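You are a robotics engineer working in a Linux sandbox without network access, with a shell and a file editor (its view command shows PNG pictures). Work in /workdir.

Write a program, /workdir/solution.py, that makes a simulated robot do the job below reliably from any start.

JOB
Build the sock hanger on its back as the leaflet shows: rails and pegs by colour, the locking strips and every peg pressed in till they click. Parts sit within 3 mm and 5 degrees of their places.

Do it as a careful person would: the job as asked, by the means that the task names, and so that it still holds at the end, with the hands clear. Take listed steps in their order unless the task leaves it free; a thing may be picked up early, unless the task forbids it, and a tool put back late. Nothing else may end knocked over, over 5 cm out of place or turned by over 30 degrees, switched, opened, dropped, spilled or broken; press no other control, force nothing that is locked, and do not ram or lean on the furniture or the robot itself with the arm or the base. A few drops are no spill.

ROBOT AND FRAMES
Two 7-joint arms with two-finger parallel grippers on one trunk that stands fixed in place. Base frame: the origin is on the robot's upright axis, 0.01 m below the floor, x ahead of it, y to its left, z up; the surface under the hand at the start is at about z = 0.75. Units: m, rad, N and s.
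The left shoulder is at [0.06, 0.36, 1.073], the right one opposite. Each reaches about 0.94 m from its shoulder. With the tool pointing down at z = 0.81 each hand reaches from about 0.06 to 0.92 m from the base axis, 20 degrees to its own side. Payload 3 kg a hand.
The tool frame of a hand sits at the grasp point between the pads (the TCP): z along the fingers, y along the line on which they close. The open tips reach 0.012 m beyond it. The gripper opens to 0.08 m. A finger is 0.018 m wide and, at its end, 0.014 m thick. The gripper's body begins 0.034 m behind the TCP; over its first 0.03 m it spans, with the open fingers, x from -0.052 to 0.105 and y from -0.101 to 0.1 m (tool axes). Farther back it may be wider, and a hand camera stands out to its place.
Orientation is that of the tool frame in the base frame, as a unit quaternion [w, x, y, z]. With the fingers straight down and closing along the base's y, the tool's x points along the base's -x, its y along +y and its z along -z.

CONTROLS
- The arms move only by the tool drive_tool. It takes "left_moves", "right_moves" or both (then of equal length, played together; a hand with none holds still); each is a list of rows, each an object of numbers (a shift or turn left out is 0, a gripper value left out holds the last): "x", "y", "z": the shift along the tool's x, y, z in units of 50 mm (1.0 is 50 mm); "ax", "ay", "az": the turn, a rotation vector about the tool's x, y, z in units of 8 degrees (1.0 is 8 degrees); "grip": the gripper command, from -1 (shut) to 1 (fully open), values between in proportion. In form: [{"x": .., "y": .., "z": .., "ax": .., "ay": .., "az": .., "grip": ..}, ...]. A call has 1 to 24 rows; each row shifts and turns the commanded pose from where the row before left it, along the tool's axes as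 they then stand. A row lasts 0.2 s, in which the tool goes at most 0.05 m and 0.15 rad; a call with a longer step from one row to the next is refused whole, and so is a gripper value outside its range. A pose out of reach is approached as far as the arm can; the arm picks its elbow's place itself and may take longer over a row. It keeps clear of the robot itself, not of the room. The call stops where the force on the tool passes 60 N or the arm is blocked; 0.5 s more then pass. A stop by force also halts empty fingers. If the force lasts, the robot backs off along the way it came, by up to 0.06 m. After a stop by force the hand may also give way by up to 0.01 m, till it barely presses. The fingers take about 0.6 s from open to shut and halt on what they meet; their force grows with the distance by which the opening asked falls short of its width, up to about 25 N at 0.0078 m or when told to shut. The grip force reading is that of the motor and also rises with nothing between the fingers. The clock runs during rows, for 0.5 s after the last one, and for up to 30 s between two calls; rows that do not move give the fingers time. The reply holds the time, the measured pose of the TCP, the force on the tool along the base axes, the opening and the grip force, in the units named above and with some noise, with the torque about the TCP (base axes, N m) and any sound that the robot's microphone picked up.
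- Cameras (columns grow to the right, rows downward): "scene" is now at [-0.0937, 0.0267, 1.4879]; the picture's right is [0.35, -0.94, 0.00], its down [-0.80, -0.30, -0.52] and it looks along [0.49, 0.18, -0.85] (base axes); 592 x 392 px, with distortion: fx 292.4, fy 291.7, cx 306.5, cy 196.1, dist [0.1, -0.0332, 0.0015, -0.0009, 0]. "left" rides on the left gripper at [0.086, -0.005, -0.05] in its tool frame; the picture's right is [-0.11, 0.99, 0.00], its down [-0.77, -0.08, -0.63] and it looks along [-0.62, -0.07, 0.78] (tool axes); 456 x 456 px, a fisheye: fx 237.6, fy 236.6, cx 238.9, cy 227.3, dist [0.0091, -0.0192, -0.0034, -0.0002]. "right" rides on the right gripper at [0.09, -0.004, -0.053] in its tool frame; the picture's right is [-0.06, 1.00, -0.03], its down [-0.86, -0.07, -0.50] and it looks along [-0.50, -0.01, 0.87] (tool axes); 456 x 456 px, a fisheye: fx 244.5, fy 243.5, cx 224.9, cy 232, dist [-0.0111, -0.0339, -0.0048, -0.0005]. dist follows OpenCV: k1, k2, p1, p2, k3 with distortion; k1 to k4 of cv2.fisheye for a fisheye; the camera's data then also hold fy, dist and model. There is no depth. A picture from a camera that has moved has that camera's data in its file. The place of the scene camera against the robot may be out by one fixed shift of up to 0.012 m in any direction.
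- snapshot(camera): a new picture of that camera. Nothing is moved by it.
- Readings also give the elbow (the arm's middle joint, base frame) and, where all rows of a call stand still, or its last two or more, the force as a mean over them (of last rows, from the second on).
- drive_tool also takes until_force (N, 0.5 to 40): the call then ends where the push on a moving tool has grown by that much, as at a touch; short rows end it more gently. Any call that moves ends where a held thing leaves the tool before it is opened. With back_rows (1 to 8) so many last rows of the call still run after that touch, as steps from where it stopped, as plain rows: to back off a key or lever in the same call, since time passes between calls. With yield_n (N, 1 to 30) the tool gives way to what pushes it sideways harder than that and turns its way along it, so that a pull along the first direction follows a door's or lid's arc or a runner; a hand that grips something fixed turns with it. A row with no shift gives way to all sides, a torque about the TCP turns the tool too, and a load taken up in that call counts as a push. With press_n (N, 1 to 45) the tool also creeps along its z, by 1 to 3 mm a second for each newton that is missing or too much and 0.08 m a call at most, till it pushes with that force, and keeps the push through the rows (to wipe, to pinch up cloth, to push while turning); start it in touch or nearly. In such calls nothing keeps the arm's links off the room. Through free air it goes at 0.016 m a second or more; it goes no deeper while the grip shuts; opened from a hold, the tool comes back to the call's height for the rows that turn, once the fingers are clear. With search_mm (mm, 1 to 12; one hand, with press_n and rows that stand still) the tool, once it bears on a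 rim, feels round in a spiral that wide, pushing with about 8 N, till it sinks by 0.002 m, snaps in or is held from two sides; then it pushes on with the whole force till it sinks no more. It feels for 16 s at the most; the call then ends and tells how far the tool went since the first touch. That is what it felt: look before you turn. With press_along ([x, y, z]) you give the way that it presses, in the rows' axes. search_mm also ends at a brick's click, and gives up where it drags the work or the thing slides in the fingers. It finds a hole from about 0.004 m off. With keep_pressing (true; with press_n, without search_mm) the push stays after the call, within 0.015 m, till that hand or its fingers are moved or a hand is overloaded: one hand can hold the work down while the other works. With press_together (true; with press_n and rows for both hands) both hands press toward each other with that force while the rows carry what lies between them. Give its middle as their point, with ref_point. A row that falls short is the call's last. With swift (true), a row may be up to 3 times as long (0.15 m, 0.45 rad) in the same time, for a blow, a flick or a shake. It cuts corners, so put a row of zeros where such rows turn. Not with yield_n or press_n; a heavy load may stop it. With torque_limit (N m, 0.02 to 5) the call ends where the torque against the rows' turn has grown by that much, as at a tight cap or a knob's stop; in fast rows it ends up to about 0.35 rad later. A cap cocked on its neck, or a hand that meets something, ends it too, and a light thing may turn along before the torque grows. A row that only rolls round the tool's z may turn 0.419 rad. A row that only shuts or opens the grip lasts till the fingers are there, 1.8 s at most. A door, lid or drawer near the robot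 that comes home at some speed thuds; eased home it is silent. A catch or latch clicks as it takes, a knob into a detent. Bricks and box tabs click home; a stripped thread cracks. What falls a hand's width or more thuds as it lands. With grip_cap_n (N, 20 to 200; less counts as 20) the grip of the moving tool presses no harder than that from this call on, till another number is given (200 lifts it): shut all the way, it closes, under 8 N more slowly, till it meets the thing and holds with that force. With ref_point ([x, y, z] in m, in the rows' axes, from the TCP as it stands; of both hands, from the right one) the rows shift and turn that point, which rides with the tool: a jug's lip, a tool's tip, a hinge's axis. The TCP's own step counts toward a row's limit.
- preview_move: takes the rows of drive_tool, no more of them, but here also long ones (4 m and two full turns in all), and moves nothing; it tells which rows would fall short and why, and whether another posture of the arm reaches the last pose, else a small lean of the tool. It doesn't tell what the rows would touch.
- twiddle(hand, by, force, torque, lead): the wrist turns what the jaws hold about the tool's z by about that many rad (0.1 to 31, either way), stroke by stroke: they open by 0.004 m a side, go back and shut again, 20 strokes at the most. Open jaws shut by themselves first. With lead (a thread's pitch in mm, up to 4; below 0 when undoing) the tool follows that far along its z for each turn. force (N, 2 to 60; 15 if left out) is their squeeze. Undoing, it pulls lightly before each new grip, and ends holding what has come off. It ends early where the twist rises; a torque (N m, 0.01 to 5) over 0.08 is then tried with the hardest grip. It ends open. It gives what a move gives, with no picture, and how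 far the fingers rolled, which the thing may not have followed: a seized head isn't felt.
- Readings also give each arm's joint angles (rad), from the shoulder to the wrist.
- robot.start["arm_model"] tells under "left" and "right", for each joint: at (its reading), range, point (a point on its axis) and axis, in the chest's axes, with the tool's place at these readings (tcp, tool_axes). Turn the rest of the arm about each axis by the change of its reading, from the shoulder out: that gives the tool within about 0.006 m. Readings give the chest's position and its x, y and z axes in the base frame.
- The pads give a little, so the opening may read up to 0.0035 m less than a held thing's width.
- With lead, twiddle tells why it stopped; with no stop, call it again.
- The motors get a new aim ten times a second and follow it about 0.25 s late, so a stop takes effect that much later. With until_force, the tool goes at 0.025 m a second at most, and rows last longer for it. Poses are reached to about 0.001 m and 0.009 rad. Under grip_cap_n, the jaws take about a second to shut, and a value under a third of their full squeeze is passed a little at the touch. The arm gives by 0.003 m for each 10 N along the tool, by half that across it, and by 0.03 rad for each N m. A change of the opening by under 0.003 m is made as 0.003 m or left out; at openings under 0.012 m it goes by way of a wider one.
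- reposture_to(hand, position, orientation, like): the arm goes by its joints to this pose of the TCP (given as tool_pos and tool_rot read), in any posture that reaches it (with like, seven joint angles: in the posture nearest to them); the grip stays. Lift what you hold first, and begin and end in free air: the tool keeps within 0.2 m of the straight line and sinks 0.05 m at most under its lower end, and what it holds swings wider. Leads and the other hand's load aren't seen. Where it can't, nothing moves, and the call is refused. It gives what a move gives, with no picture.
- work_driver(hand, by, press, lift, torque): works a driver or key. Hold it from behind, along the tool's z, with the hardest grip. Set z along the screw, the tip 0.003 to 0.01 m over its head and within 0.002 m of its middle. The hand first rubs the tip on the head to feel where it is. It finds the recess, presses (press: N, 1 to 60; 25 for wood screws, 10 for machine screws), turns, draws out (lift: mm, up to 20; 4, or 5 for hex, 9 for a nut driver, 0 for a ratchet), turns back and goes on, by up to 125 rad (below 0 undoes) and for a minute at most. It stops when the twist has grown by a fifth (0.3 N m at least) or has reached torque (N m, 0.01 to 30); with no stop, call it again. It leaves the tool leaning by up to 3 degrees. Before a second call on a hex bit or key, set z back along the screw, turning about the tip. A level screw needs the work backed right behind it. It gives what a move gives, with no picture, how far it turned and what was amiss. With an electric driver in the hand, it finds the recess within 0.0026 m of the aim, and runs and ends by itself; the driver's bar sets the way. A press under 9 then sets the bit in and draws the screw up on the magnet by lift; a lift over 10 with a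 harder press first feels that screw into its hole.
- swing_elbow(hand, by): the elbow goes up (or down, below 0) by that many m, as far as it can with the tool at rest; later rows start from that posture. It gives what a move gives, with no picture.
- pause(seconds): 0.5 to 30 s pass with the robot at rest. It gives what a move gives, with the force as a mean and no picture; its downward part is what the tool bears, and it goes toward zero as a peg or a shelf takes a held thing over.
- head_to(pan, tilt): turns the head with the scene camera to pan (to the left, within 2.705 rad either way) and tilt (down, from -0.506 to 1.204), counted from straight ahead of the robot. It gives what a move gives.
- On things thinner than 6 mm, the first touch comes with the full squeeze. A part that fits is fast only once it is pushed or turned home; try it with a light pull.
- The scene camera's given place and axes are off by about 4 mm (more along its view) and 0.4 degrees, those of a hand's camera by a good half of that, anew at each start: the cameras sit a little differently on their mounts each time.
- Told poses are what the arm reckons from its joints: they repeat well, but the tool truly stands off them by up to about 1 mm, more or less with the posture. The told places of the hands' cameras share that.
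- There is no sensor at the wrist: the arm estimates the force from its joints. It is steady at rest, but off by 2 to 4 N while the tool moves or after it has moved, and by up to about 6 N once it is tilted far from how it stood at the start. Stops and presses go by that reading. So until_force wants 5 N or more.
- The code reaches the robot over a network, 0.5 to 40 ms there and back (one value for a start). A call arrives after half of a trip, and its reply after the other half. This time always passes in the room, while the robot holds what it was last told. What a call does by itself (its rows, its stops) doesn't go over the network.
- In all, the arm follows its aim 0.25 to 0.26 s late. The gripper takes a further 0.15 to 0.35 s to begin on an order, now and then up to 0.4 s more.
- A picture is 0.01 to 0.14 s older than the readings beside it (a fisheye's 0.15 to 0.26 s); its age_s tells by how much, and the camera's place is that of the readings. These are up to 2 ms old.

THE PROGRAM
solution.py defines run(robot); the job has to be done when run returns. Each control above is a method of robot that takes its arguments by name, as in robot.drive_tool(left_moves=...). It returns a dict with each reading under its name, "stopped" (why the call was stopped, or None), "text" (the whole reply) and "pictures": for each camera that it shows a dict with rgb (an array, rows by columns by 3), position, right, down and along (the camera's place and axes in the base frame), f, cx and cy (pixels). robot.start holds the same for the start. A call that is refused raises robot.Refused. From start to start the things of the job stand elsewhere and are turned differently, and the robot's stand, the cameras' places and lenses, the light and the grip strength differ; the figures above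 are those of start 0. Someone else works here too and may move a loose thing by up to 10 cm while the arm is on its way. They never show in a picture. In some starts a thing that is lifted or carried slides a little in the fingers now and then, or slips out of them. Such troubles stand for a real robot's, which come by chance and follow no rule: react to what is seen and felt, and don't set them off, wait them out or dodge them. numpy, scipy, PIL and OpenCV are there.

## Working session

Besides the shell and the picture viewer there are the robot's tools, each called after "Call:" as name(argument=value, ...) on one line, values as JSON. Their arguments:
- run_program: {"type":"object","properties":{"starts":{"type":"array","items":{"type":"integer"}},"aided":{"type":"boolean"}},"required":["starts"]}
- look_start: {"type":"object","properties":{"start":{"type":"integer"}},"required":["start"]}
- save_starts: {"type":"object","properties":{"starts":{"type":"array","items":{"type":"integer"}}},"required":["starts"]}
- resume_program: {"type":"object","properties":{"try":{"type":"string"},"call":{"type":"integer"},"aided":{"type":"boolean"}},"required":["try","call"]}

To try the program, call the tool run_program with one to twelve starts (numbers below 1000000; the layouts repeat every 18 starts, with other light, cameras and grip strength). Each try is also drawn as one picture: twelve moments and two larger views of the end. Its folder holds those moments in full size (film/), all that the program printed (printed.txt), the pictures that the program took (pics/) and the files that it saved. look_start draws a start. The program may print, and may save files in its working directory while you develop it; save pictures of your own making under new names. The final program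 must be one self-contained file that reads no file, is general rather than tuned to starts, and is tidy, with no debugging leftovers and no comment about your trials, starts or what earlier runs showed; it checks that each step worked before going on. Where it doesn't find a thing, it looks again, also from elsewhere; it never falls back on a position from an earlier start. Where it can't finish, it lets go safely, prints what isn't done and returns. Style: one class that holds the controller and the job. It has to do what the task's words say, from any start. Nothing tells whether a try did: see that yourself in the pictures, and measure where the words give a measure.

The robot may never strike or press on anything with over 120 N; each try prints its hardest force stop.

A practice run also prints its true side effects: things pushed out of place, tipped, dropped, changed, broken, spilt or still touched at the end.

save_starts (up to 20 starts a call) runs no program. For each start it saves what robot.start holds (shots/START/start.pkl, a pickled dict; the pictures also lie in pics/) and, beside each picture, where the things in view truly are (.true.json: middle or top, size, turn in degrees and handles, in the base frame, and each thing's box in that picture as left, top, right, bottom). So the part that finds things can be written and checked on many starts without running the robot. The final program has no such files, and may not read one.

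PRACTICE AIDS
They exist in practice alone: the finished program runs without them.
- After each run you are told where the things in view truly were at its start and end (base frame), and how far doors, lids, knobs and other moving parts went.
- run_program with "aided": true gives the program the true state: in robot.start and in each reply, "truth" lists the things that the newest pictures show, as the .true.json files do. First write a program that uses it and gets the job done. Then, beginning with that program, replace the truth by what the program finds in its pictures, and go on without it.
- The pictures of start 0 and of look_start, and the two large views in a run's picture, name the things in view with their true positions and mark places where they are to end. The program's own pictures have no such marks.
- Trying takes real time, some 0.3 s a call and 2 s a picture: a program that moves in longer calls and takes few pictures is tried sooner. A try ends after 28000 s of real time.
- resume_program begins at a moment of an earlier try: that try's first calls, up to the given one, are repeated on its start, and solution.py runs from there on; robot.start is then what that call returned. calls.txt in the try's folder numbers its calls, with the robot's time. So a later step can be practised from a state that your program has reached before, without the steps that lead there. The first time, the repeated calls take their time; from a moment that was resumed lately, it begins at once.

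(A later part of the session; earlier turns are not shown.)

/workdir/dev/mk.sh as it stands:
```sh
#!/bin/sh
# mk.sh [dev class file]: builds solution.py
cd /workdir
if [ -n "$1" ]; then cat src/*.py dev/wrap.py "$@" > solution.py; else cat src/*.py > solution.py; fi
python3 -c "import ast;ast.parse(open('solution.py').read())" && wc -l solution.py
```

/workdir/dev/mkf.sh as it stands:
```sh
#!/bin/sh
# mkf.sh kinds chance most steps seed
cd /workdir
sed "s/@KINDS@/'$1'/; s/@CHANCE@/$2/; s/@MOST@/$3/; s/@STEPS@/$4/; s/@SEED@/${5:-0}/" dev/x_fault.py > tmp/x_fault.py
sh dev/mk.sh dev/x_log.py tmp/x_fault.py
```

```bash
cd /workdir && sed -n 420,840p src/d_job.py
```

```text
                self.load, part.base, part.seat = part, None, None
                self.lift(16 * MM)
                return True
        elif part.base:
            self.search(part.base, [self.look_at(part.pose)])
            return False
        self.find_again(part)
        if part.seat and norm((part.pose - expected)[:2, 3]) < 6 * MM and abs(part.pose[:3, 0] @ expected[:3, 0]) > 0.9:
            part.pose = part.pose @ turn(z=np.pi / 2)  # the peg is in its place, so it stands crosswise
        return False

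    def close_on(self, part, grasp, gap):
        """Goes in to the grasp and shuts the fingers. Backs out again unless they meet the part.

        The width that they meet settles on which face a fallen part lies.
        """
        self.drive([grasp], until_force=12)
        if apart(self.pose(), grasp)[0] < 4 * MM:
            self.drive(gap=0.0, grip_cap_n=GRIP_FORCE)
            faces = [part.shape] + [shape for shape in LYING[part.kind] if shape.righted and part.shape.righted]
            misfits = [abs(self.read("finger_gap") + PAD_GIVE - shape.size[1] * self.scale) for shape in faces]
            if self.holding() and min(misfits) < 2 * MM:
                part.shape = faces[np.argmin(misfits)]
                self.hold = squared(inv(self.pose()) @ part.pose, part.shape.size[2] * self.scale)
                return True
        self.back_out(gap)
        return False

    def back_out(self, gap, by=50 * MM):
        self.drive(gap=gap)
        self.drive([self.pose() @ shift(z=by)], stride=20 * MM, still=2)

    def seen_in_hand(self, part, view):
        """The held part's pose. A long slide between the pads counts only where it is plain to see.

        A peg is seen edge on, so only its place across the pads is taken from its edges.
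        """
        def fitted(guess, play):
            return fit([part], guess, [view], self.scale, spread(play, 0.7, play, 0.4, play, 1), (), (10, 6, 3, 2, 2))

        if part.kind == "peg":
            snug = fitted(part.pose, 0.1)
            return snug.pose if snug.share > 0.5 else part.pose
        snug, slid = fitted(part.pose, 0.7), fitted(part.pose, 5)
        if slid.support < 0.4:
            slid = max((fitted(self.pose() @ turn(y=pitch * DEG) @ self.hold @ shift(x * MM), 6)
                        for x, pitch in product(range(-96, 97, 12), (0, 8, -8, 16, -16))), key=merit)
        return slid.pose if merit(slid) > merit(snug) + 0.15 else snug.pose

    def home(self, plan):
        """The hand's pose with its load in the seat."""
        return plan.seat.holder.pose @ plan.seat.place @ plan.turned @ inv(self.hold)

    def line_up(self, part, plan, aside=0.0):
        """Brings the held part over its seat and measures both in one view, which it returns."""
        holder = plan.seat.holder
        base = holder.base or holder
        for _ in range(2):
            self.travel(raised(self.home(plan), LOOK_HEIGHT) @ shift(y=aside))
            if not self.holding():
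                return None
            view, expected = self.look(), base.pose
            part.pose = self.seen_in_hand(part, view)
            self.hold = inv(self.pose()) @ part.pose
            if not self.measure(base, [view]):
                self.search(base, [self.look_at(base.pose, 0.2)])
            elif apart(base.pose, expected)[0] < 6 * MM:
                break
        if holder is not base:
            self.measure(holder, [view], loose=spread(0.5, 0.5, 0.02, 0.01, 0.01, 0.3), radii=(3, 2))
        return view

    def touch(self, home):
        """Lowers the hand till it meets something. Returns how high over home that is."""
        if not self.dropped():
            self.drive([raised(home, -SAG)], until_force=7)
        return self.pose()[2, 3] - home[2, 3]

    def push_in(self, home, snap=(0, 0)):
        """Pushes straight down, then takes the push off. Returns how high over home the hand stayed.

        The push is firm only where it is resisted between the two heights of `snap`. The arm
        gives way sideways under load, so every step also steers it back over the seat.
        """
        aim, limit = self.pose(), LIGHT_PUSH
        for _ in range(30):
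            height, push = self.pose()[2, 3] - home[2, 3], self.read("wrist_force")[2]
            if snap[0] < height < snap[1] and push > 7:
                limit = FIRM_PUSH
            if self.clicked or push > limit or height < -SAG or self.dropped():
                break
            goal = raised(home, height - 2.5 * MM)
            aim = goal @ inv(self.pose()) @ aim
            if self.drive([goal], still=1):
                aim = self.pose()
        self.drive([self.pose() @ inv(aim) @ self.pose()], stride=6 * MM)
        return height

    def press(self, home, snap=(0, 0)):
        self.travel(raised(home, STEM + SAG), None if self.load else 0.0)
        self.touch(home)
        return self.push_in(home, snap)

    def lift(self, by):
        self.drive([raised(self.pose(), by)], stride=6 * MM)

    def seat_peg(self, peg, plan, firm, misses):
        """Puts the peg's stem into the hole. Tells whether it went in.

        Where the tip shows out of place or has missed the hole, it is first set down beside the
        hole. That tells how far the peg has slid in the fingers; the rest is a swing.
        """
        view, rim = self.line_up(peg, plan, 25 * MM), STEM * self.scale
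        if self.holding() and (misses or abs(peg_swing(view, peg.colour, self.hold, self.scale)) > 7 * DEG):
            self.hold = self.hold @ shift(z=rim - self.press(self.home(plan) @ shift(y=6 * MM * self.scale)))
            swing = peg_swing(view, peg.colour, self.hold, self.scale)
            if abs(swing) > (6 if misses else 10) * DEG:
                self.hold = turn(y=swing) @ self.hold
            self.lift(STEM)
        if tilt(self.hold) > ASKEW or not self.holding():
            return False
        home, snap = self.home(plan) @ NUDGES[misses], (-SAG if firm else 1.5 * MM, rim - 0.9 * MM)
        height = self.press(home, snap)
        for x in (0.9 * MM, -0.9 * MM):
            if DOWN < height < snap[1] and not self.clicked:  # jammed in the mouth of the hole
                self.drive([raised(home, height + 2 * MM) @ shift(x)])
                height = self.push_in(home @ shift(x), snap)
        if abs(height) < DOWN:
            self.hold = inv(raised(home, height)) @ self.home(plan) @ self.hold
        return abs(height) < DOWN

    def seat_bar(self, bar, plan):
        """Lays a rail or a strip into its seat, wiggling it if it catches. Tells whether it went in."""
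        self.line_up(bar, plan)
        home = self.home(plan)
        if self.holding():
            self.travel(raised(home, ENTRY[bar.kind] + SAG))
        for size in (2.5, 3.5, None):
            low = self.touch(home) < 4 * MM
            if not self.holding():
                break
            if low and (self.clicked or tilt(self.seen_in_hand(bar, self.look())) < 1.5 * DEG):
                return self.push_in(home) < DOWN
            if size:
                self.drive([bar.pose @ level(x * MM, y * MM, 0, 0.6 * yaw * DEG) @ inv(self.hold)
                            for x, y, yaw in size * np.array(WIGGLE)], stride=3 * MM,
                           press_n=10, press_along=(-(home @ TOOL_TO_HAND)[2, :3]).tolist())
        return False

    def leave(self, part, plan):
        """Lets go of the part in its seat and draws the hand back."""
        self.load = None
        self.note_seat(part, plan.seat, plan.seat.holder.pose @ plan.seat.place @ plan.turned)
        self.back_out(self.width(part) + 8 * MM)

    def press_home(self, strip):
        """Presses on the strip with the shut fingertips. Tells whether it clicked."""
        points = self.obstacles(strip)
        for x in (0, STUD_Y, -STUD_Y):
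            tops = [strip.pose @ level(x * self.scale, 0, STRIP[2] * self.scale + 12 * MM, yaw * DEG)
                    for yaw in range(0, 360, 45)]
            plan = cheapest(Record(cost=self.strain(hand, top, 0.0, points) + (hand != self.hand), hand=hand, top=top)
                            for hand, top in product(HANDS, tops))
            if not self.clicked and plan.cost < AWKWARD:
                self.use(plan.hand)
                self.press(plan.top, (-SAG, 5 * MM))
                self.lift(SAG)
        return self.clicked

    def lies_flush(self, rail):
        views, place = [self.look()], inv(self.frame.pose) @ rail.pose
        seen = self.measure(self.frame, views) and self.measure(rail, views, loose=spread(2, 1, 4, 1, 3, 1))
        return seen and np.all(np.array(apart(self.frame.pose @ place, rail.pose)) < (2.5 * MM, 2 * DEG))

    # ------------------------------------------------------------ a part that has fallen

    def lying_fits(self, part, views):
        """Fits of a part that lies on any face, on the table or across other things."""
        solids = self.solids(part)
        copies = [Record(**{**vars(view), "masks": {}}) for view in (*views, self.look("scene"))]
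        for view, other in product(copies, self.others(part)):
            if other.colour == part.colour or other is self.leaflet:
                blank_out(view, part.colour, carry(other.pose, other.shape.hull * self.size(other)))
        outline = np.array([box(part.shape.size.max() / 2, 8 * MM, 0, 0)]) * self.scale
        found = sorted((*matches(top_map(copies, [part.colour], z, solids), outline, 1)[0], z)
                       for z in self.table + np.arange(8, 45, 9) * MM)
        ends = (0, np.pi) if part.kind == "peg" else (0,)
        for (_, x, y, yaw, z), shape, end in product(found[-2:], LYING[part.kind], ends):
            lying = [Record(**{**vars(part), "shape": shape})]
            starts = [(level(x, y, self.table, yaw + end), spread(6, 6, 0.7, 0.3, 0.3, 8))]
            starts += [(level(x, y, z, yaw + end) @ turn(y=slope * DEG) @ shift(z=-shape.size[2] / 2),
                        spread(6, 6, 6, play, play, 8)) for slope, play in ((0, 0.3), (0, 6), (9, 6), (-9, 6))]
            for guess, loose in starts:
                result = fit(lying, guess, views, self.scale, loose, solids, (12, 8, 5, 3, 2, 2))
                heights = carry(result.pose, np.outer((-0.5, 0.5), (shape.size[0], 0, 0)))[:, 2] - self.table
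                propped = heights.min() > -4 * MM and heights.max() > 5 * MM and tilt(result.pose) < 40 * DEG
                if propped or guess is starts[0][0]:
                    yield Record(**vars(result), shape=shape, seat=None)

    def find_again(self, part):
        """Looks for a part that isn't where it should be, and for what it may have shifted."""
        self.load = part.base = part.seat = None
        place = part.pose
        holes = [hole for hole in self.free_holes() if part.kind == "peg"
                 and norm((hole.holder.pose @ hole.place - place)[:2, 3]) < 30 * MM]
        for turned in (0, 0, 25, -25):
            views = self.look_round(place, 0.13 if part.kind == "peg" else 0.16, turned)
            for other in self.others(part, self.leaflet, self.tin):
                if not other.base and apart(other.pose, place)[0] < 0.2 and not self.measure(other, views):
                    any(self.measure(other, views, guess, *ROUGHLY) for guess in self.guesses(other, views))
            best = max([*self.lying_fits(part, views),
                        *(self.standing_fit(part.colour, hole, views, self.solids(part)) for hole in holes)],
                       key=lambda result: merit(result) - min(tilt(result.pose), 0.1), default=None)
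            if best and merit(best) > 0.8 and norm((best.pose - place)[:2, 3]) < 60 * MM:
                part.shape = best.shape
                self.note_seat(part, best.seat, best.pose)
                return
            place = best.pose if best else place
        raise Stuck(f"the {part.name} is nowhere to be seen")

    def free_places(self, part):
        """Where the part can lie: on the stretch of table that the kit takes up, or across the frame."""
        x, y = (self.frame.pose - self.block.pose)[:2, 3]
        stretch, half = level(*self.frame.pose[:3, 3], np.arctan2(y, x)), part.shape.size.max() * self.scale / 2
        places = [stretch @ level(x * MM, y * MM, 0, yaw * DEG)
                  for x, y, yaw in product(range(-330, 451, 30), range(-140, 141, 70), range(0, 360, 45))
                  if abs(y) * MM + half * abs(np.sin(yaw * DEG)) < 0.17]
        if part.kind != "peg":
            places += [self.frame.pose @ level(0, 0, FRAME_TOP * self.scale, yaw + np.pi / 2 * (part.kind == "strip"))
                       @ shift(y=y * MM * self.scale) for y, yaw in product(RESTS[part.kind], (0, np.pi))]
        points, needed = self.obstacles(part), np.array([box(half + 15 * MM, 22 * MM, 2 * MM, 0.3)])
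        return [place for place in places if box_distance(points, place, needed)[0] > 0]

    def set_down(self, part):
        """Lays the held part where it is easy to take up. A peg that is held upright is leaned over first."""
        lean = shift(-30 * MM) @ turn(y=35 * DEG) if part.shape is SHAPES["peg"] else np.eye(4)
        points, gap = self.obstacles(part), self.width(part) + 18 * MM
        plans = []
        for place in self.free_places(part):
            home, near = place @ lean @ inv(self.hold), points[norm(points - place[:3, 3], axis=1) < 0.24]
            again = sum(min(self.strain(hand, place @ shift(z=15 * MM), gap, near), AWKWARD / 2) for hand in HANDS)
            plans.append(Record(cost=self.strain(self.hand, home, gap, near) + again, home=home))
        plan = cheapest(plans)
        if plan.cost > 2 * AWKWARD:
            raise Stuck(f"there is no room to lay the {part.name} down")
        self.travel(raised(plan.home, SAG))
        self.touch(plan.home)
        self.load = None
        self.back_out(gap)

    def present(self, part):
        """Holds the part up between the arms. Returns the other hand's grasp on the face that comes next."""
        giving = inv(part.shape.righted.side) @ part.shape.side @ inv(self.hold)
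        if part.kind == "peg":
            taking = level(0, 0, 41 * MM * self.scale + 12 * MM, np.pi * (giving[0, 2] < -0.5))
        else:
            taking = level(carry(giving, (82 * MM, 0, 0))[0], 0, 15 * MM, np.pi * (giving[0, 0] > 0))
        meeting, side = shift(0.45, 0, self.table + 0.2), SIDE[self.hand]
        meeting[:3, :3] = Rotation.align_vectors([(0, side, 1), (0, -side, 1)],
                                                 [giving[:3, 2], taking[:3, 2]])[0].as_matrix()
        self.travel(meeting @ giving)
        return self.pose() @ inv(giving) @ taking

    def hand_over(self, part):
        """Passes a part that lay on a wrong face to the other hand, a quarter turn nearer to upright.

        Where a bar doesn't show that hand its top, the opposite face is offered instead.
        """
        giver, taker = sorted(HANDS, key=lambda hand: hand != self.hand)
        hold, wide, passed = self.hold, self.width(part) + 20 * MM, False
        sides = [part.shape] + [shape for shape in LYING[part.kind]
                                if shape is not part.shape and shape.righted is part.shape.righted and part.kind != "peg"]
        for lying in sides:
            part.shape = lying
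            grasp = self.present(part)
            if not self.holding():
                break
            part.shape, part.pose = lying.righted, part.pose @ inv(lying.side) @ lying.righted.side
            self.hand, self.load, gap = taker, None, self.width(part) + 16 * MM
            self.travel(grasp @ shift(z=0.12), gap)
            if len(sides) == 1 or fit([part], part.pose, [self.look()], self.scale, spread(4, 4, 3, 2, 2, 3)).marked > 0.1:
                passed = self.close_on(part, grasp, gap)
            if passed:
                self.hand = giver
                self.back_out(wide, 0.12)
            self.unwind()
            self.use(taker if passed else giver)
            self.load = part
            if passed:
                break
            self.hold, part.shape = hold, lying
        self.unwind()
        return passed

    def retrieve(self, part, seats):
        """Takes up a part that lies on a wrong face. Returns a plan once it is held the right way up."""
        plan = self.best_grip(part, choices=GRIPS_TO_PASS_ON)
        passing = plan.cost < AWKWARD
        if not self.take(part, plan if passing else self.best_grip(part, choices=GRIPS_TO_FETCH)):
            return None
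        while passing and part.shape.righted:
            passing = self.holding() and self.hand_over(part)
        if passing:
            for some in (seats, self.free_holes() if part.kind == "peg" else seats):
                plan = self.onward_plan(some)
                if plan.cost < AWKWARD:
                    return plan
        if self.holding():
            self.set_down(part)
        self.find_again(part)
        return None

    # ------------------------------------------------------------ the steps

    def pick_up(self, part, seats):
        """Returns the plan for the part if it got into a hand, else None."""
        if part.shape.righted:
            return self.retrieve(part, seats)
        plan = self.plan_for(part, seats)
        return plan if self.take(part, plan) else None

    def install(self, part, seats):
        """Puts a part into one of the seats. Where a peg sits loose without a click, the next seat is tried."""
        untried, firm = list(seats), False
        for _ in range(30):
            if not self.load:
                plan = self.pick_up(part, untried)
                if plan is None:
                    continue
                misses, first_hold = 0, self.hold
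            firm |= all(seat is plan.seat for seat in untried)
            self.clicked = False
            inside = self.holding() and (self.seat_peg(part, plan, firm, misses) if part.kind == "peg"
                                           else self.seat_bar(part, plan))
            misses = 0 if inside else misses + 1
            if self.clicked or (inside and part.kind != "peg"):
                self.leave(part, plan)
                part.done = self.lies_flush(part) if part.kind == "rail" else self.clicked or self.press_home(part)
                if part.done:
                    return
                self.find_again(part)
            elif not self.holding():
                self.find_again(part)
            elif inside:
                untried = [seat for seat in untried if seat is not plan.seat] or list(seats)
                onward = self.onward_plan(untried)
                if onward.cost > AWKWARD / 3 or apart(inv(self.hold), inv(first_hold))[0] > 5 * MM:
                    self.leave(part, plan)
                else:
                    self.lift(STEM + 8 * MM)
                    plan = onward
            else:
                self.lift(ENTRY[part.kind])
                if misses == (len(NUDGES) if part.kind == "peg" else 3) or tilt(self.hold) > ASKEW:
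                    self.set_down(part)
                    self.find_again(part)
        raise Stuck(f"the {part.name} won't go home")

    def next_part(self, step):
        """The part of this step that is easiest to put in, and the seats that it may take."""
        choices = [(part, [seat for seat in self.free(step) if (seat.kind, seat.colour) == (part.kind, part.colour)])
                   for part in self.things if not part.done]
        return min((choice for choice in choices if choice[1]), key=lambda choice: self.direct_plan(*choice).cost)

    def withdraw(self):
        """Lays down what is still held and takes both hands clear of the work."""
        if self.load and self.holding():
            with suppress(Stuck, self.robot.Refused):
                self.set_down(self.load)
        for self.hand in sorted(HANDS, key=lambda hand: hand != self.hand):
            with suppress(Stuck, self.robot.Refused):
                if self.load:
                    self.touch(at_height(self.pose(), self.table + SAG))
                    self.load = None
                    self.back_out(self.read("finger_gap") + 8 * MM)
                if self.pose()[2, 3] < self.table + 0.25:
                    self.park()

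    def build(self):
        try:
            self.survey()
            for step in self.steps:
                while self.free(step):
                    self.install(*self.next_part(step))
            print("The sock hanger is built.")
        except (Stuck, self.robot.Refused) as trouble:
            missing = [f"a {seat.colour} {seat.kind}" for step in self.steps for seat in step
                       if not any(part.done and part.seat is seat for part in self.things)]
            print(f"Stopped: {trouble}. Not put in: {', '.join(missing) or 'all parts'}.")
        self.withdraw()


def cheapest(plans):
    return min(plans, key=lambda plan: plan.cost, default=Record(cost=np.inf))


def run(robot):
    HangerBuilder(robot).build()
```

```bash
cd /workdir && cat src/b_vision.py src/c_reach.py
```

```text
# ---------------------------------------------------------------- pictures

def camera_pose(picture):
    """The camera's pose as the robot tells it."""
    left, _, right = np.linalg.svd(np.array([picture[k] for k in ("right", "down", "along")], float).T)
    pose = shift(*picture["position"])
    pose[:3, :3] = left @ right
    return pose


def balanced(rgb):
    """The picture with its colour cast removed, going by the dark grey table top."""
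    rgb = rgb.astype(np.float32)
    coarse = cv2.blur(rgb, (7, 7))[::4, ::4].reshape(-1, 3)
    top = coarse.max(1)
    grey = coarse[(top > 25) & (top < 125) & (top - coarse.min(1) < 0.3 * top)]
    if len(grey) < 200:
        return rgb
    return rgb / np.median(grey / grey.mean(1, keepdims=True), axis=0)


def view_of(picture, pose, hand=None, gap=0.0):
    rgb = balanced(np.asarray(picture["rgb"]))
    return Record(
        rgb=rgb, hsv=cv2.cvtColor(cv2.GaussianBlur(rgb, (0, 0), 0.7) / 255, cv2.COLOR_RGB2HSV),
        focal=np.array([picture["f"], picture.get("fy", picture["f"])], float),
        centre=np.array([picture["cx"], picture["cy"]], float),
        dist=np.r_[picture.get("dist", ()), np.zeros(5)], fisheye=picture.get("model") == "fisheye",
        pose=pose, hand=hand, gap=gap, masks={})


def lens(view, local):
    """The pixels of points given in the camera's frame."""
    k = view.dist
    if view.fisheye:
        radius = norm(local[:, :2], axis=1) + 1e-12
        angle = np.minimum(np.arctan2(radius, local[:, 2]), 1.35)
        bent = angle * np.polyval([k[3], k[2], k[1], k[0], 1], angle ** 2)
        return local[:, :2] * (bent / radius)[:, None] * view.focal + view.centre
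    x, y = np.clip(local[:, :2] / np.maximum(local[:, 2:], 1e-6), -1.6, 1.6).T
    square = x * x + y * y
    gain = np.polyval([k[4], k[1], k[0], 1], square)
    return np.c_[x * gain + 2 * k[2] * x * y + k[3] * (square + 2 * x * x),
                 y * gain + 2 * k[3] * x * y + k[2] * (square + 2 * y * y)] * view.focal + view.centre


def project(view, points):
    return lens(view, carry(inv(view.pose), points))


def in_sight(view, points, solids=()):
    """Which points are inside the picture and behind neither the hand nor one of the solids."""
    local = carry(inv(view.pose), points)
    pixels = lens(view, local)
    seen = ((pixels > 4) & (pixels < np.array(view.rgb.shape[1::-1]) - 5)).all(1)
    seen &= unit(local)[:, 2] > np.cos(58 * DEG)
    if view.hand is not None:
        solids = [(view.hand, hand_boxes(view.gap)), *solids]
    for pose, boxes in solids:
        seen[seen] = ~hidden(view.pose[:3, 3], points[seen], pose, boxes)
    return seen


def sample(image, pixels, smooth=cv2.INTER_LINEAR):
    pixels = np.asarray(pixels, np.float32)
    if pixels.ndim == 2:
        return sample(image, pixels[None], smooth)[0]
    return cv2.remap(image, pixels[..., 0], pixels[..., 1], smooth, borderMode=cv2.BORDER_REPLICATE)


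def ramp(values, middle, width):
    return np.clip((values - middle) / width + 0.5, 0, 1)


def mask(view, colour):
    """How well each pixel has this colour, from 0 to 1."""
    if colour not in view.masks:
        hue, saturation, value = cv2.split(view.hsv)
        if colour == "white":
            result = ramp(value * (1 - saturation), 0.52, 0.4) * ramp(-saturation, -0.3, 0.2)
        else:
            middle, half, least = HUES[colour]
            result = (ramp(-abs(wrap(hue - middle, 360)), -half, 8) * ramp(saturation, least, 0.14)
                      * ramp(saturation * value, 0.06, 0.05))
        view.masks[colour] = result.astype(np.float32)
    return view.masks[colour]


def blank_out(view, colour, points):
    """Leaves it open whether the part of the picture that the points span has this colour."""
    pixels = project(view, points[carry(inv(view.pose), points)[:, 2] > 0])
    if len(pixels) > 2:
        outline = [cv2.convexHull(np.int32(pixels))]
        cv2.polylines(cv2.fillPoly(mask(view, colour), outline, 0.5), outline, True, 0.5, 5)


# ---------------------------------------------------------------- finding things

CELL = 3 * MM
MAP_X, MAP_Y = np.arange(0.1, 1.1, CELL), np.arange(-0.8, 1.1, CELL)


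def top_map(views, colours, z, solids=(), neutral=()):
    """A map of the plane at height z: 1 where it has one of the colours, -1 where not.

    It is 0 where the plane is unseen or has a neutral colour.
    """
    grid = np.stack([*np.meshgrid(MAP_X, MAP_Y, indexing="ij"), np.full((len(MAP_X), len(MAP_Y)), z)], -1)
    points = grid.reshape(-1, 3)
    total, weights = 0.0, 1e-6
    for view in views:
        image, blank = (np.minimum(sum(mask(view, colour) for colour in some), 1) for some in (colours, neutral))
        weight = in_sight(view, points, solids) / norm(points - view.pose[:3, 3], axis=1) ** 4
        weight = weight.reshape(grid.shape[:2])
        total += weight * sample(np.float32((2 * image - 1) * (1 - blank)), project(view, points).reshape(*weight.shape, 2))
        weights += weight
    return (total / weights).astype(np.float32)


def footprint(boxes, yaw, half, grow=0.0):
    """The turned boxes from above, as a square piece of map round their origin."""
    image = np.zeros((2 * half + 1, 2 * half + 1), np.uint8)
    for low, high in boxes:
        outline = np.array(rectangle(*((high - low)[:2] / 2 + grow - CELL / 2), *(high + low)[:2] / 2))
        cells = outline @ turn(z=yaw)[:2, :2].T / CELL + half
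        cv2.fillConvexPoly(image, np.int32(np.round(cells[:, ::-1] * 16)), 1, shift=4)
    return image.astype(np.float32)


def matches(chart, boxes, count, upright=False):
    """The best places (score, x, y, yaw) where the map shows the boxes' footprint and nothing round it.

    An upright thing covers the map behind it too.
    """
    best, best_yaw = np.full(chart.shape, -1.0), np.zeros(chart.shape)
    half = int((norm(box_corners(boxes)[:, :2], axis=1).max() + 0.05) / CELL)
    outer = boxes - [(0, 0, 0), (30 * MM * upright, 0, 0)]
    for yaw in np.arange(-90, 90, 2.5) * DEG / (1 + upright):
        inside = footprint(boxes, yaw, half)
        around = np.maximum(footprint(outer, yaw, half, 18 * MM * (1 + upright))
                            - footprint(boxes, yaw, half, 6 * MM), 0)
        score = cv2.filter2D(chart, -1, (inside / inside.sum() - around / around.sum()) / 2,
                             borderType=cv2.BORDER_CONSTANT)
        best_yaw[score > best] = yaw
        best = np.maximum(best, score)
    found = []
    for _ in range(count):
        i, j = np.unravel_index(best.argmax(), best.shape)
        found.append((best[i, j], MAP_X[i], MAP_Y[j], best_yaw[i, j]))
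        local = np.stack(np.meshgrid(MAP_X - MAP_X[i], MAP_Y - MAP_Y[j], indexing="ij"), -1)
        local = abs(local @ turn(z=best_yaw[i, j])[:2, :2])
        best[(local < box_corners(boxes)[:, :2].max(0) + 10 * MM).all(2)] = -1
    return found


# ---------------------------------------------------------------- measuring things

def usable_edges(view, edges, pose, scale, solids):
    """The samples that show as a clean step: points, pixels, inward normals and cues."""
    points = edges[:, 0] * scale
    to_camera = inv(view.pose) @ pose
    pixels = lens(view, carry(to_camera, points))
    along = lens(view, carry(to_camera, points + edges[:, 1] * MM)) - pixels
    normals = unit(np.c_[-along[:, 1], along[:, 0]])
    to_eye = inv(to_camera)[:3, 3] - points
    front = np.array([(edges[:, i] * to_eye).sum(1) > 0 for i in (2, 4)])
    width = np.array([((lens(view, carry(to_camera, points + edges[:, i] * scale)) - pixels) * normals).sum(1)
                      for i in (3, 5)])
    front &= abs(width) > 0.3
    inward = np.where(front[0], width[0], width[1])
    keep = (front[0] != front[1]) & (abs(inward) > 2) & (front[0] | (edges[:, 6, 0] == OUTLINE))
    keep[keep] = in_sight(view, carry(pose, points[keep]), solids)
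    return points[keep], pixels[keep], (normals * np.sign(inward)[:, None])[keep], edges[keep, 6, 0]


def find_steps(view, colour, pixels, normals, cues, radius):
    """How far along each normal the picture steps into the colour, and whether it does at all."""
    pitch, span = 0.25, 7
    offsets = np.arange(-radius - 2 * span * pitch, radius + 2 * span * pitch + 1e-6, pitch)
    line = pixels[:, None] + offsets[None, :, None] * normals[:, None]
    aside = np.c_[-normals[:, 1], normals[:, 0]][:, None]
    rgb = sum(sample(view.rgb, line + k * aside, cv2.INTER_CUBIC) for k in (-1, 0, 1)) / 3
    shade = rgb.max(2)
    member = np.where(cues[:, None] == HOLE, shade / (shade.max(1, keepdims=True) + 1),
                      sum(sample(mask(view, colour), line + k * aside) for k in (-1, 1)) / 2)
    slope = gaussian_filter1d(rgb, 2.5, axis=1, order=1, mode="nearest") / pitch
    rise = np.roll(member, -span, 1) - np.roll(member, 2 * span - 3, 1)
    score = norm(slope, axis=2) * np.clip(rise, 0, 0.6) * (1 - 0.4 * (offsets / radius) ** 2)
    rows, at = np.arange(len(pixels)), np.where(abs(offsets) <= radius, score, -1).argmax(1)
    steep = (slope * unit(rgb[rows, at + span] - rgb[rows, at - span])[:, None]).sum(2)
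    peak = np.where(abs(np.arange(len(offsets)) - at[:, None]) <= 5, steep, -1e9).argmax(1)
    before, top, after = (steep[rows, peak + k] for k in (-1, 0, 1))
    found = (top >= before) & (top >= after) & (top > 4) & (rise[rows, at] > 0.2)
    fine = np.clip(0.5 * (before - after) / (before - 2 * top + after - 1e-6), -1, 1)
    return offsets[peak] + pitch * fine, found


def fit(things, guess, views, scale, loose, solids=(), radii=(7, 4, 2.5, 2), camera_loose=()):
    """Fits the edges of things that move as one, from a guess at the pose of the first of them.

    The guess may be off by about `loose`. With camera_loose (six figures for the camera's mount,
    one for the scale) these are fitted too. `support` is the share of the edges that agree, for
    the motion in the plane that they confirm least. Pegs that ride along only hide things.
    """
    sigma = np.r_[loose, 0.25, camera_loose]
    state = np.zeros(14)
    places = [np.eye(4)] + [inv(things[0].pose) @ thing.pose for thing in things[1:]]

    def misses(values, seen):
        body, mount = guess @ twist(values), twist(values[7:13])
        return np.concatenate([
            ((lens(view, carry(inv(view.pose @ mount) @ body, points * (scale + values[13])))
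              - target) * normals).sum(1) - values[6] for view, points, target, normals in seen])

    for radius in radii:
        pose, size = guess @ twist(state), scale + state[13]
        own = [(pose @ place, thing.shape.boxes * size) for thing, place in zip(things, places)]
        seen, found, marks = [], np.zeros(0, bool), np.zeros(0, bool)
        for view, (i, thing) in product(views, enumerate(things)):
            if i and thing.kind == "peg":
                continue
            moved = Record(**{**vars(view), "pose": view.pose @ twist(state[7:13])})
            others = own if thing.kind == "frame" else own[:i] + own[i + 1:]
            points, pixels, normals, cues = usable_edges(moved, thing.shape.edges, own[i][0], size,
                                                         [*solids, *others])
            if len(points):
                offset, hit = find_steps(view, thing.colour, pixels, normals, cues, radius)
                target = pixels + offset[:, None] * normals
                seen.append((view, carry(places[i], points) / size, target, normals))
                found, marks = np.r_[found, hit], np.r_[marks, cues != OUTLINE]
        if found.sum() < 12:
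            return Record(pose=guess, support=0.0, share=0.0, marked=0.0, count=len(found), mount=np.eye(4), scale=scale)
        miss = misses(state, seen)
        slopes = np.array([(misses(state + 1e-3 * s * np.eye(14)[i], seen) - miss) * 1e3
                           for i, s in enumerate(sigma)]).T
        before = state[:len(sigma)] / sigma
        step = np.zeros(len(sigma))
        for tolerance in np.geomspace(radius / 2, max(0.35, radius / 8), 6):
            trust = found / (1 + ((miss + slopes @ step) / tolerance) ** 2) ** 1.5 / 0.6 ** 2
            step = -np.linalg.solve((slopes.T * trust) @ slopes + np.eye(len(sigma)),
                                    slopes.T @ (trust * miss) + before)
        state[:len(sigma)] += step * sigma
    agrees = found & (abs(miss + slopes @ step) < 0.8)
    planar = unit(slopes[:, [0, 1, 5]] / sigma[[0, 1, 5]] * (1, 1, 4 / things[0].shape.size[:2].max()))
    whole, part = planar.T @ planar, planar[agrees].T @ planar[agrees]
    support = np.linalg.eigvals(np.linalg.solve(whole + 0.05 * np.eye(3), part)).real.min()
    return Record(pose=guess @ twist(state), support=support, share=agrees[~marks].mean(), count=len(agrees),
                  marked=(agrees[marks] - 0.25).sum() / (marks.sum() + 12), mount=twist(state[7:13]), scale=scale + state[13])


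def merit(result):
    return result.share + result.support + result.marked


def peg_swing(view, colour, hold, scale):
    """Roughly the swing about the TCP that brings a held peg's tip to where the hand's camera sees it."""
    axis = project(view, carry(view.hand @ hold, np.outer(np.arange(45, -70, -0.25) * MM, (0, 0, 1))))
    hue, saturation, _ = sample(view.hsv, axis, cv2.INTER_NEAREST).T
    hue = wrap(hue - hue[0], 360)
    alike = (abs(hue - np.median(hue[:80])) < 11) & (saturation > 0.6 * np.median(saturation[:80]))
    tip = axis[np.cumsum(np.maximum(alike, sample(mask(view, colour), axis)) - 0.6).argmax()]
    foot, down = np.r_[PEG_FOOT, PEG_FOOT * (-1, 1, 1)] * scale, unit(axis[-1] - axis[0])
    return min(np.arange(-40, 40, 0.25) * DEG, key=lambda swing: abs(
        ((project(view, carry(view.hand @ turn(y=swing) @ hold, foot)) - tip) @ down).max()))


# ---------------------------------------------------------------- the arms

HANDS = ("left", "right")
SIDE = {"left": 1, "right": -1}
ROW_KEYS, ROW_UNITS = ("x", "y", "z", "ax", "ay", "az"), spread(50, 50, 50, 8, 8, 8)
FULLY_OPEN = 80 * MM
SHORTEST_SPAN, LONGEST_SPAN = 0.2126, 0.7194


def shoulder(hand):
    return np.array([0.06, 0.36 * SIDE[hand], 1.073])


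def bearing(hand, pose):
    x, y, _ = pose[:3, 3] - shoulder(hand)
    return np.arctan2(y, x)


def wrist_span(hand, pose):
    """The distance from the shoulder to the wrist with the hand at this pose."""
    x, y, z = carry(inv(pose), shoulder(hand))
    return np.hypot(np.hypot(x, y) - 0.088, z - 0.207)


def wrist_roll(hand, pose):
    """About how far the last joint stands from the middle of its range."""
    return wrap(heading(pose) - bearing(hand, pose) + SIDE[hand] * 45 * DEG)


def reach_margin(hand, pose):
    span = wrist_span(hand, pose)
    return min(LONGEST_SPAN - span, span - SHORTEST_SPAN, 0.1 * (2.55 - abs(wrist_roll(hand, pose))))


def within_reach(hand, pose, margin=3 * MM):
    """The pose, shifted toward or away from the shoulder as far as the arm needs."""
    outward = np.array([np.cos(bearing(hand, pose)), np.sin(bearing(hand, pose))])
    for _ in range(6):
        span = wrist_span(hand, pose)
        pose = shift(*outward * (np.clip(span, SHORTEST_SPAN + margin, LONGEST_SPAN - margin) - span)) @ pose
    return pose


def straight(start, end, stride):
    """The poses after start on the straight way to end, each within one row of the last."""
    six = untwist(inv(start) @ end)
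    count = int(max(norm(six[:3]) / stride, norm(six[3:]) / 0.14)) + 1
    return [start @ twist(six * (i + 1) / count) for i in range(count)]


def sweep(hand, start, end):
    """Poses from start to end that turn the hand the way round that its wrist allows."""
    angle = (wrist_roll(hand, end) - wrist_roll(hand, start)) + (bearing(hand, end) - bearing(hand, start))
    first, last = (np.r_[pose[:3, 3], untwist(pose @ turn(z=-heading(pose)))[3:]] for pose in (start, end))
    count = int(max(norm((last - first)[:3]) / 0.04, (abs(angle) + norm((last - first)[3:])) / 0.135)) + 2
    return [twist(first + (last - first) * s) @ turn(z=heading(start) + angle * s)
            for s in np.linspace(0, 1, count)]


def run_in(goal):
    """The last two poses of a way. The arm rounds off small steps, so the last one is kept large."""
    return [raised(goal, 5 * MM) @ turn(x=1.5 * DEG), goal]
```

```bash
cd /workdir && cat dev/x_fault.py dev/x_log.py dev/wrap.py dev/ed.py
```

```text
_Logged = Dev


class Dev(_Logged):
    """Lets go of parts on the way, to try the recovery."""
    KINDS, CHANCE, MOST = @KINDS@, @CHANCE@, @MOST@
    STEPS = @STEPS@
    def build(self):
        self.rng = np.random.default_rng(int(np.asarray(self.reading['pictures']['scene']['rgb']).sum()) + @SEED@)
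        self.fuse, self.drops = None, 0
        super().build()
    def find_seats(self, views):
        super().find_seats(views)
        self.steps = self.steps[:self.STEPS]
    def install(self, part, seats):
        self.fuse = None
        if part.kind in self.KINDS and self.rng.random() < self.CHANCE and self.drops < self.MOST:
            self.fuse = self.rng.uniform(0.0, 1.25)
        super().install(part, seats)
    def find_again(self, part):
        self.lost = getattr(self, 'lost', []) + [part.name]
        if self.lost.count(part.name) > 5: raise Stuck('too many looks')
        super().find_again(part)
    def drive(self, way=(), gap=None, *a, **k):
        if self.load and self.fuse is not None and len(way) > 3:
            n = min(len(way), 1 + int(self.fuse * (len(way) - 2)))
            self.fuse, self.drops = None, self.drops + 1
            way = list(way[:n])
            if self.load.kind != 'peg' and self.rng.random() < 0.4:
                way[-1] = raised(way[-1], 0.05) @ turn(x=self.rng.choice([-1, 1]) * 50 * DEG)
                way.insert(-1, raised(way[-2] if n > 1 else self.pose(), 0.05))
            super().drive(way, gap, *a, **k)
            super().drive(gap=self.width(self.load) + 4 * MM)
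            super().drive(gap=0.0)
            self.log.append('<DROP@%d>' % TAP.n); TAP.note('<DROP>')
            return 'the held thing left the tool'
        return super().drive(way, gap, *a, **k)


class Dev(HangerBuilder):
    def build(self):
        self.log, self.ref, self.seen = [], None, {}
        TAP.log = self.log
        try:
            super().build()
        finally:
            try:
                T = self.robot.snapshot(camera='scene').get('truth') or []
                self.log.append(' tilts ' + ''.join('%d,' % t['tilt'] for t in T if t['tilt'] > 1))
            except Exception as e:
                print(e)
            print('s%.3f G%d' % (self.scale, getattr(self, 'gmax', 0)), ''.join(self.log))
    def drive(self, *a, **k):
        r = super().drive(*a, **k)
        self.gmax = max(getattr(self, 'gmax', 0), self.read('grasp_force'))
        T = self.reading.get('truth') or []
        if self.load and self.load.kind != 'strip' and not self.load.shape.righted:
            C = [t for t in T if t['name'].startswith(self.load.colour) and t['name'].endswith(self.load.kind)]
            mid = self.load.pose @ shift(z=self.load.shape.size[2] / 2 * self.scale)
            if C:
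                t = min(C, key=lambda t: norm(np.array(t['centre']) - mid[:3, 3]))
                e = carry(inv(mid), t['centre']) * 1000
                if norm(e) < 35:
                    TAP.note('        true-believed', np.round(e, 1), 'tilt', t['tilt'], '/ %.1f' % (tilt(self.load.pose) / DEG))
                    p = carry(inv(self.pose()), t['centre']) * 1000
                    if self.ref is None:
                        self.ref = p
                        if t['tilt'] > 2 or abs(e[2]) > 2.8: self.log.append('{kick@%d z%.0f t%d}' % (TAP.n, e[2], t['tilt']))
                    elif norm(p - self.ref) > 2.6:
                        self.log.append('{slid@%d %.0f %.0f t%d}' % (TAP.n, *(p - self.ref)[::2], t['tilt'])); self.ref = p
        if r and 'left the tool' in r: self.log.append('<OUT@%d>' % TAP.n)
        if 'press_n' in k: self.log.append('w')
        if not self.load: self.ref = None
        if self.reading.get('heard') and 'snap' not in str(self.reading['heard']): self.log.append('<%s@%d>' % (self.reading['heard'], TAP.n))
        return r
    def install(self, part, seats):
        TAP.note('==', part.name); self.log.append(' ' + part.colour[0] + part.kind[0].upper())
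        super().install(part, seats)
    def take(self, part, plan):
        TAP.note('-- take', part.name, plan.hand, '%.2f' % plan.cost, _six(plan.grasp), 'gap %.1f' % (plan.gap * 1000), 'to', plan.seat and plan.seat.name); TAP.tag = 'take ' + part.name
        r = super().take(part, plan)
        self.log.append((plan.hand[0] if r else '?') + ('[c%d]' % plan.cost if plan.cost > 9 else ''))
        return r
    def line_up(self, part, plan, *a):
        TAP.tag = 'line ' + part.name
        h0 = self.hold
        r = super().line_up(part, plan, *a)
        TAP.note('   hold changed', _six(inv(h0) @ self.hold))
        d = untwist(inv(h0) @ self.hold) / spread(1, 1, 1, 1, 1, 1)
        if max(abs(d[::2])) > 1.4: self.log.append('(h %.0f %.0f p%.0f)' % tuple(d[::2]))
        return r
    def push_in(self, home, snap=(0, 0)):
        part = self.load or Record(name='fingers', kind='none')
        e = carry(inv(home), self.pose()[:3, 3]) * 1000
        r = super().push_in(home, snap); TAP.tag = 'after ' + part.name
        TAP.note('   pushed', part.name, '%.1f' % (r * 1000), self.clicked, 'first touch', np.round(e, 1))
        if part.kind == 'peg' and snap == (0, 0): self.log.append('f%.1f' % (STEM * self.scale * 1000 - r * 1000))
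        else: self.log.append('!' if self.clicked else '.' if abs(r) < .0027 else '^%.1f@%d' % (r * 1000, TAP.n))
        return r
    def search(self, thing, views):
        TAP.note('-- search', thing.name)
        if len(self.log): self.log.append('(search %s@%d)' % (thing.name, TAP.n))
        return super().search(thing, views)
    def find_again(self, part, *a):
        TAP.note('-- LOST', part.name); self.log.append('(LOST@%d)' % TAP.n); TAP.tag = 'lost ' + part.name
        super().find_again(part, *a)
        face = 'seat' if part.seat else [s is part.shape for s in LYING[part.kind]].index(True)
        TAP.note('   found', face, _six(part.pose)); self.log.append('(face %s t%.0f z%.0f)' % (face, tilt(part.pose) / DEG, (part.pose[2, 3] - self.table) * 1000))
    def hand_over(self, part):
        TAP.note('-- hand over', part.name)
        r = super().hand_over(part); self.log.append('H' if r else '(hand over failed@%d)' % TAP.n)
        return r
    def set_down(self, part):
        TAP.note('-- set down', part.name); self.log.append('(down@%d)' % TAP.n)
        return super().set_down(part)
    def press_home(self, part):
        TAP.note('-- press home', part.name); self.log.append('P')
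        return super().press_home(part)


_peg_swing = peg_swing
def peg_swing(*a):
    r = _peg_swing(*a); TAP.note('   swing %.1f' % (r / DEG))
    if abs(r) > 2 * DEG: TAP.log.append('s%.0f' % (r / DEG))
    return r


# ================================================================ development only
import pickle as _pickle, traceback as _traceback


class Tap:
    """Logs every call."""
    def __init__(self, robot):
        self._robot, self.start, self.Refused = robot, robot.start, robot.Refused
        self.n, self.last, self.shots, self.tag = 0, robot.start, [], ''
        self.file = open('trace.txt', 'w')

    def note(self, *a):
        print(*a, file=self.file, flush=True)

    def __getattr__(self, name):
        def call(**kw):
            self.n += 1
            try:
                r = getattr(self._robot, name)(**kw)
            except self.Refused as e:
                self.note(self.n, name, 'REFUSED', e)
                raise
            if name == 'snapshot':
                self.shots.append(dict(n=self.n, tag=self.tag, cam=kw['camera'], pic=r['pictures'][kw['camera']], truth=r.get('truth'),
                                       reading={k: v for k, v in self.last.items() if k != 'pictures'}))
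                self.note(self.n, 'snapshot', kw['camera'], '#%d' % (len(self.shots) - 1), self.tag)
            elif 'time' in r:
                self.last = r
                h = kw.get('hand') or ('right' if 'right_moves' in kw else 'left')
                known = set(self.start) | {'truth'}
                extra = {k: v for k, v in r.items() if k not in known and 'joints allow' not in k and 'mean force' not in k and 'stopped in' not in k}
                q = r[h + '_tool_rot']
                p = np.eye(4); p[:3, :3] = Rotation.from_quat(np.roll(q, -1)).as_matrix(); p = p @ TOOL_TO_HAND
                lean = untwist(turn(z=-heading(p)) @ p)[3:5] / DEG
                self.note(self.n, name[:5], h[0], len(kw.get(h + '_moves', ())), {k: v for k, v in kw.items() if 'moves' not in k and name != 'reposture_to'} or '', 't', r['time'],
                          r[h + '_tool_pos'], 'yaw %.1f lean %.1f %.1f' % (heading(p) / DEG, *lean), 'F', r[h + '_wrist_force'], 'gap', r[h + '_finger_gap'], r[h + '_grasp_force'], *(['J', np.round(r[h + '_joint angles'], 1).tolist()] if r[h + '_tool_pos'][2] > 0.93 and self.n > 50 else []),
                          ('STOP ' + r['stopped'].replace('the force on the tool changed by as much as was asked', 'FORCE').split('; the commanded')[0][:230]) if r['stopped'] else '', extra or '')
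            return r
        return call


def _six(p):
    return np.array2string(untwist(p) / spread(1, 1, 1, 1, 1, 1), precision=2, suppress_small=True, max_line_width=200)


_fit = fit


def fit(things, guess, views, *a, **k):
    r = _fit(things, guess, views, *a, **k)
    TAP.note('      fit', things[0].colour, things[0].kind, len(things), 'v', len(views), 'at', np.round(r.pose[:3, 3] * 1000, 1), '%.1f' % (heading(r.pose) / DEG), 'd', _six(inv(guess) @ r.pose),
             'sup %.2f share %.2f n %d' % (r.support, r.share, r.count))
    return r


def run(robot):
    global TAP
    TAP = Tap(robot)
    job = Dev(TAP)
    try:
        job.build()
    except Exception:
        TAP.note(_traceback.format_exc()); print(_traceback.format_exc()[-150:])
    finally:
        _pickle.dump(TAP.shots, open('shots.pkl', 'wb'))
        _pickle.dump({k: v for k, v in vars(job).items() if k not in ('robot', 'views')}, open('state.pkl', 'wb'))

import re
A,B,C,D='/workdir/src/a_geometry.py','/workdir/src/b_vision.py','/workdir/src/c_reach.py','/workdir/src/d_job.py'
def sub(f,a,b,cnt=1):
    s=open(f).read(); assert s.count(a)>=1,(f,a); assert cnt==0 or s.count(a)==cnt,(f,a,s.count(a)); open(f,'w').write(s.replace(a,b))
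def method(name,new,f=D,indent='    '):
    s=open(f).read()
    m=re.search(r'^%sdef %s\(.*?\n(?=\n+(?:%s)?\S|\Z)'%(indent,name,indent),s,re.S|re.M); assert m,name
    open(f,'w').write(s[:m.start()]+new.lstrip('\n')+s[m.end():] if new else s[:m.start()]+s[m.end():].lstrip('\n'))
def func(f,name,new): method(name,new,f,'')
```

```bash
cd /workdir && ls tmp/src_v5 && ls runs | tail -5 && sh dev/mkf.sh "peg" 0.5 4 6
```

```text
a_geometry.py
b_vision.py
c_reach.py
d_job.py
026_start75
027_start72
027_start73
027_start74
027_start75
1662 solution.py
```

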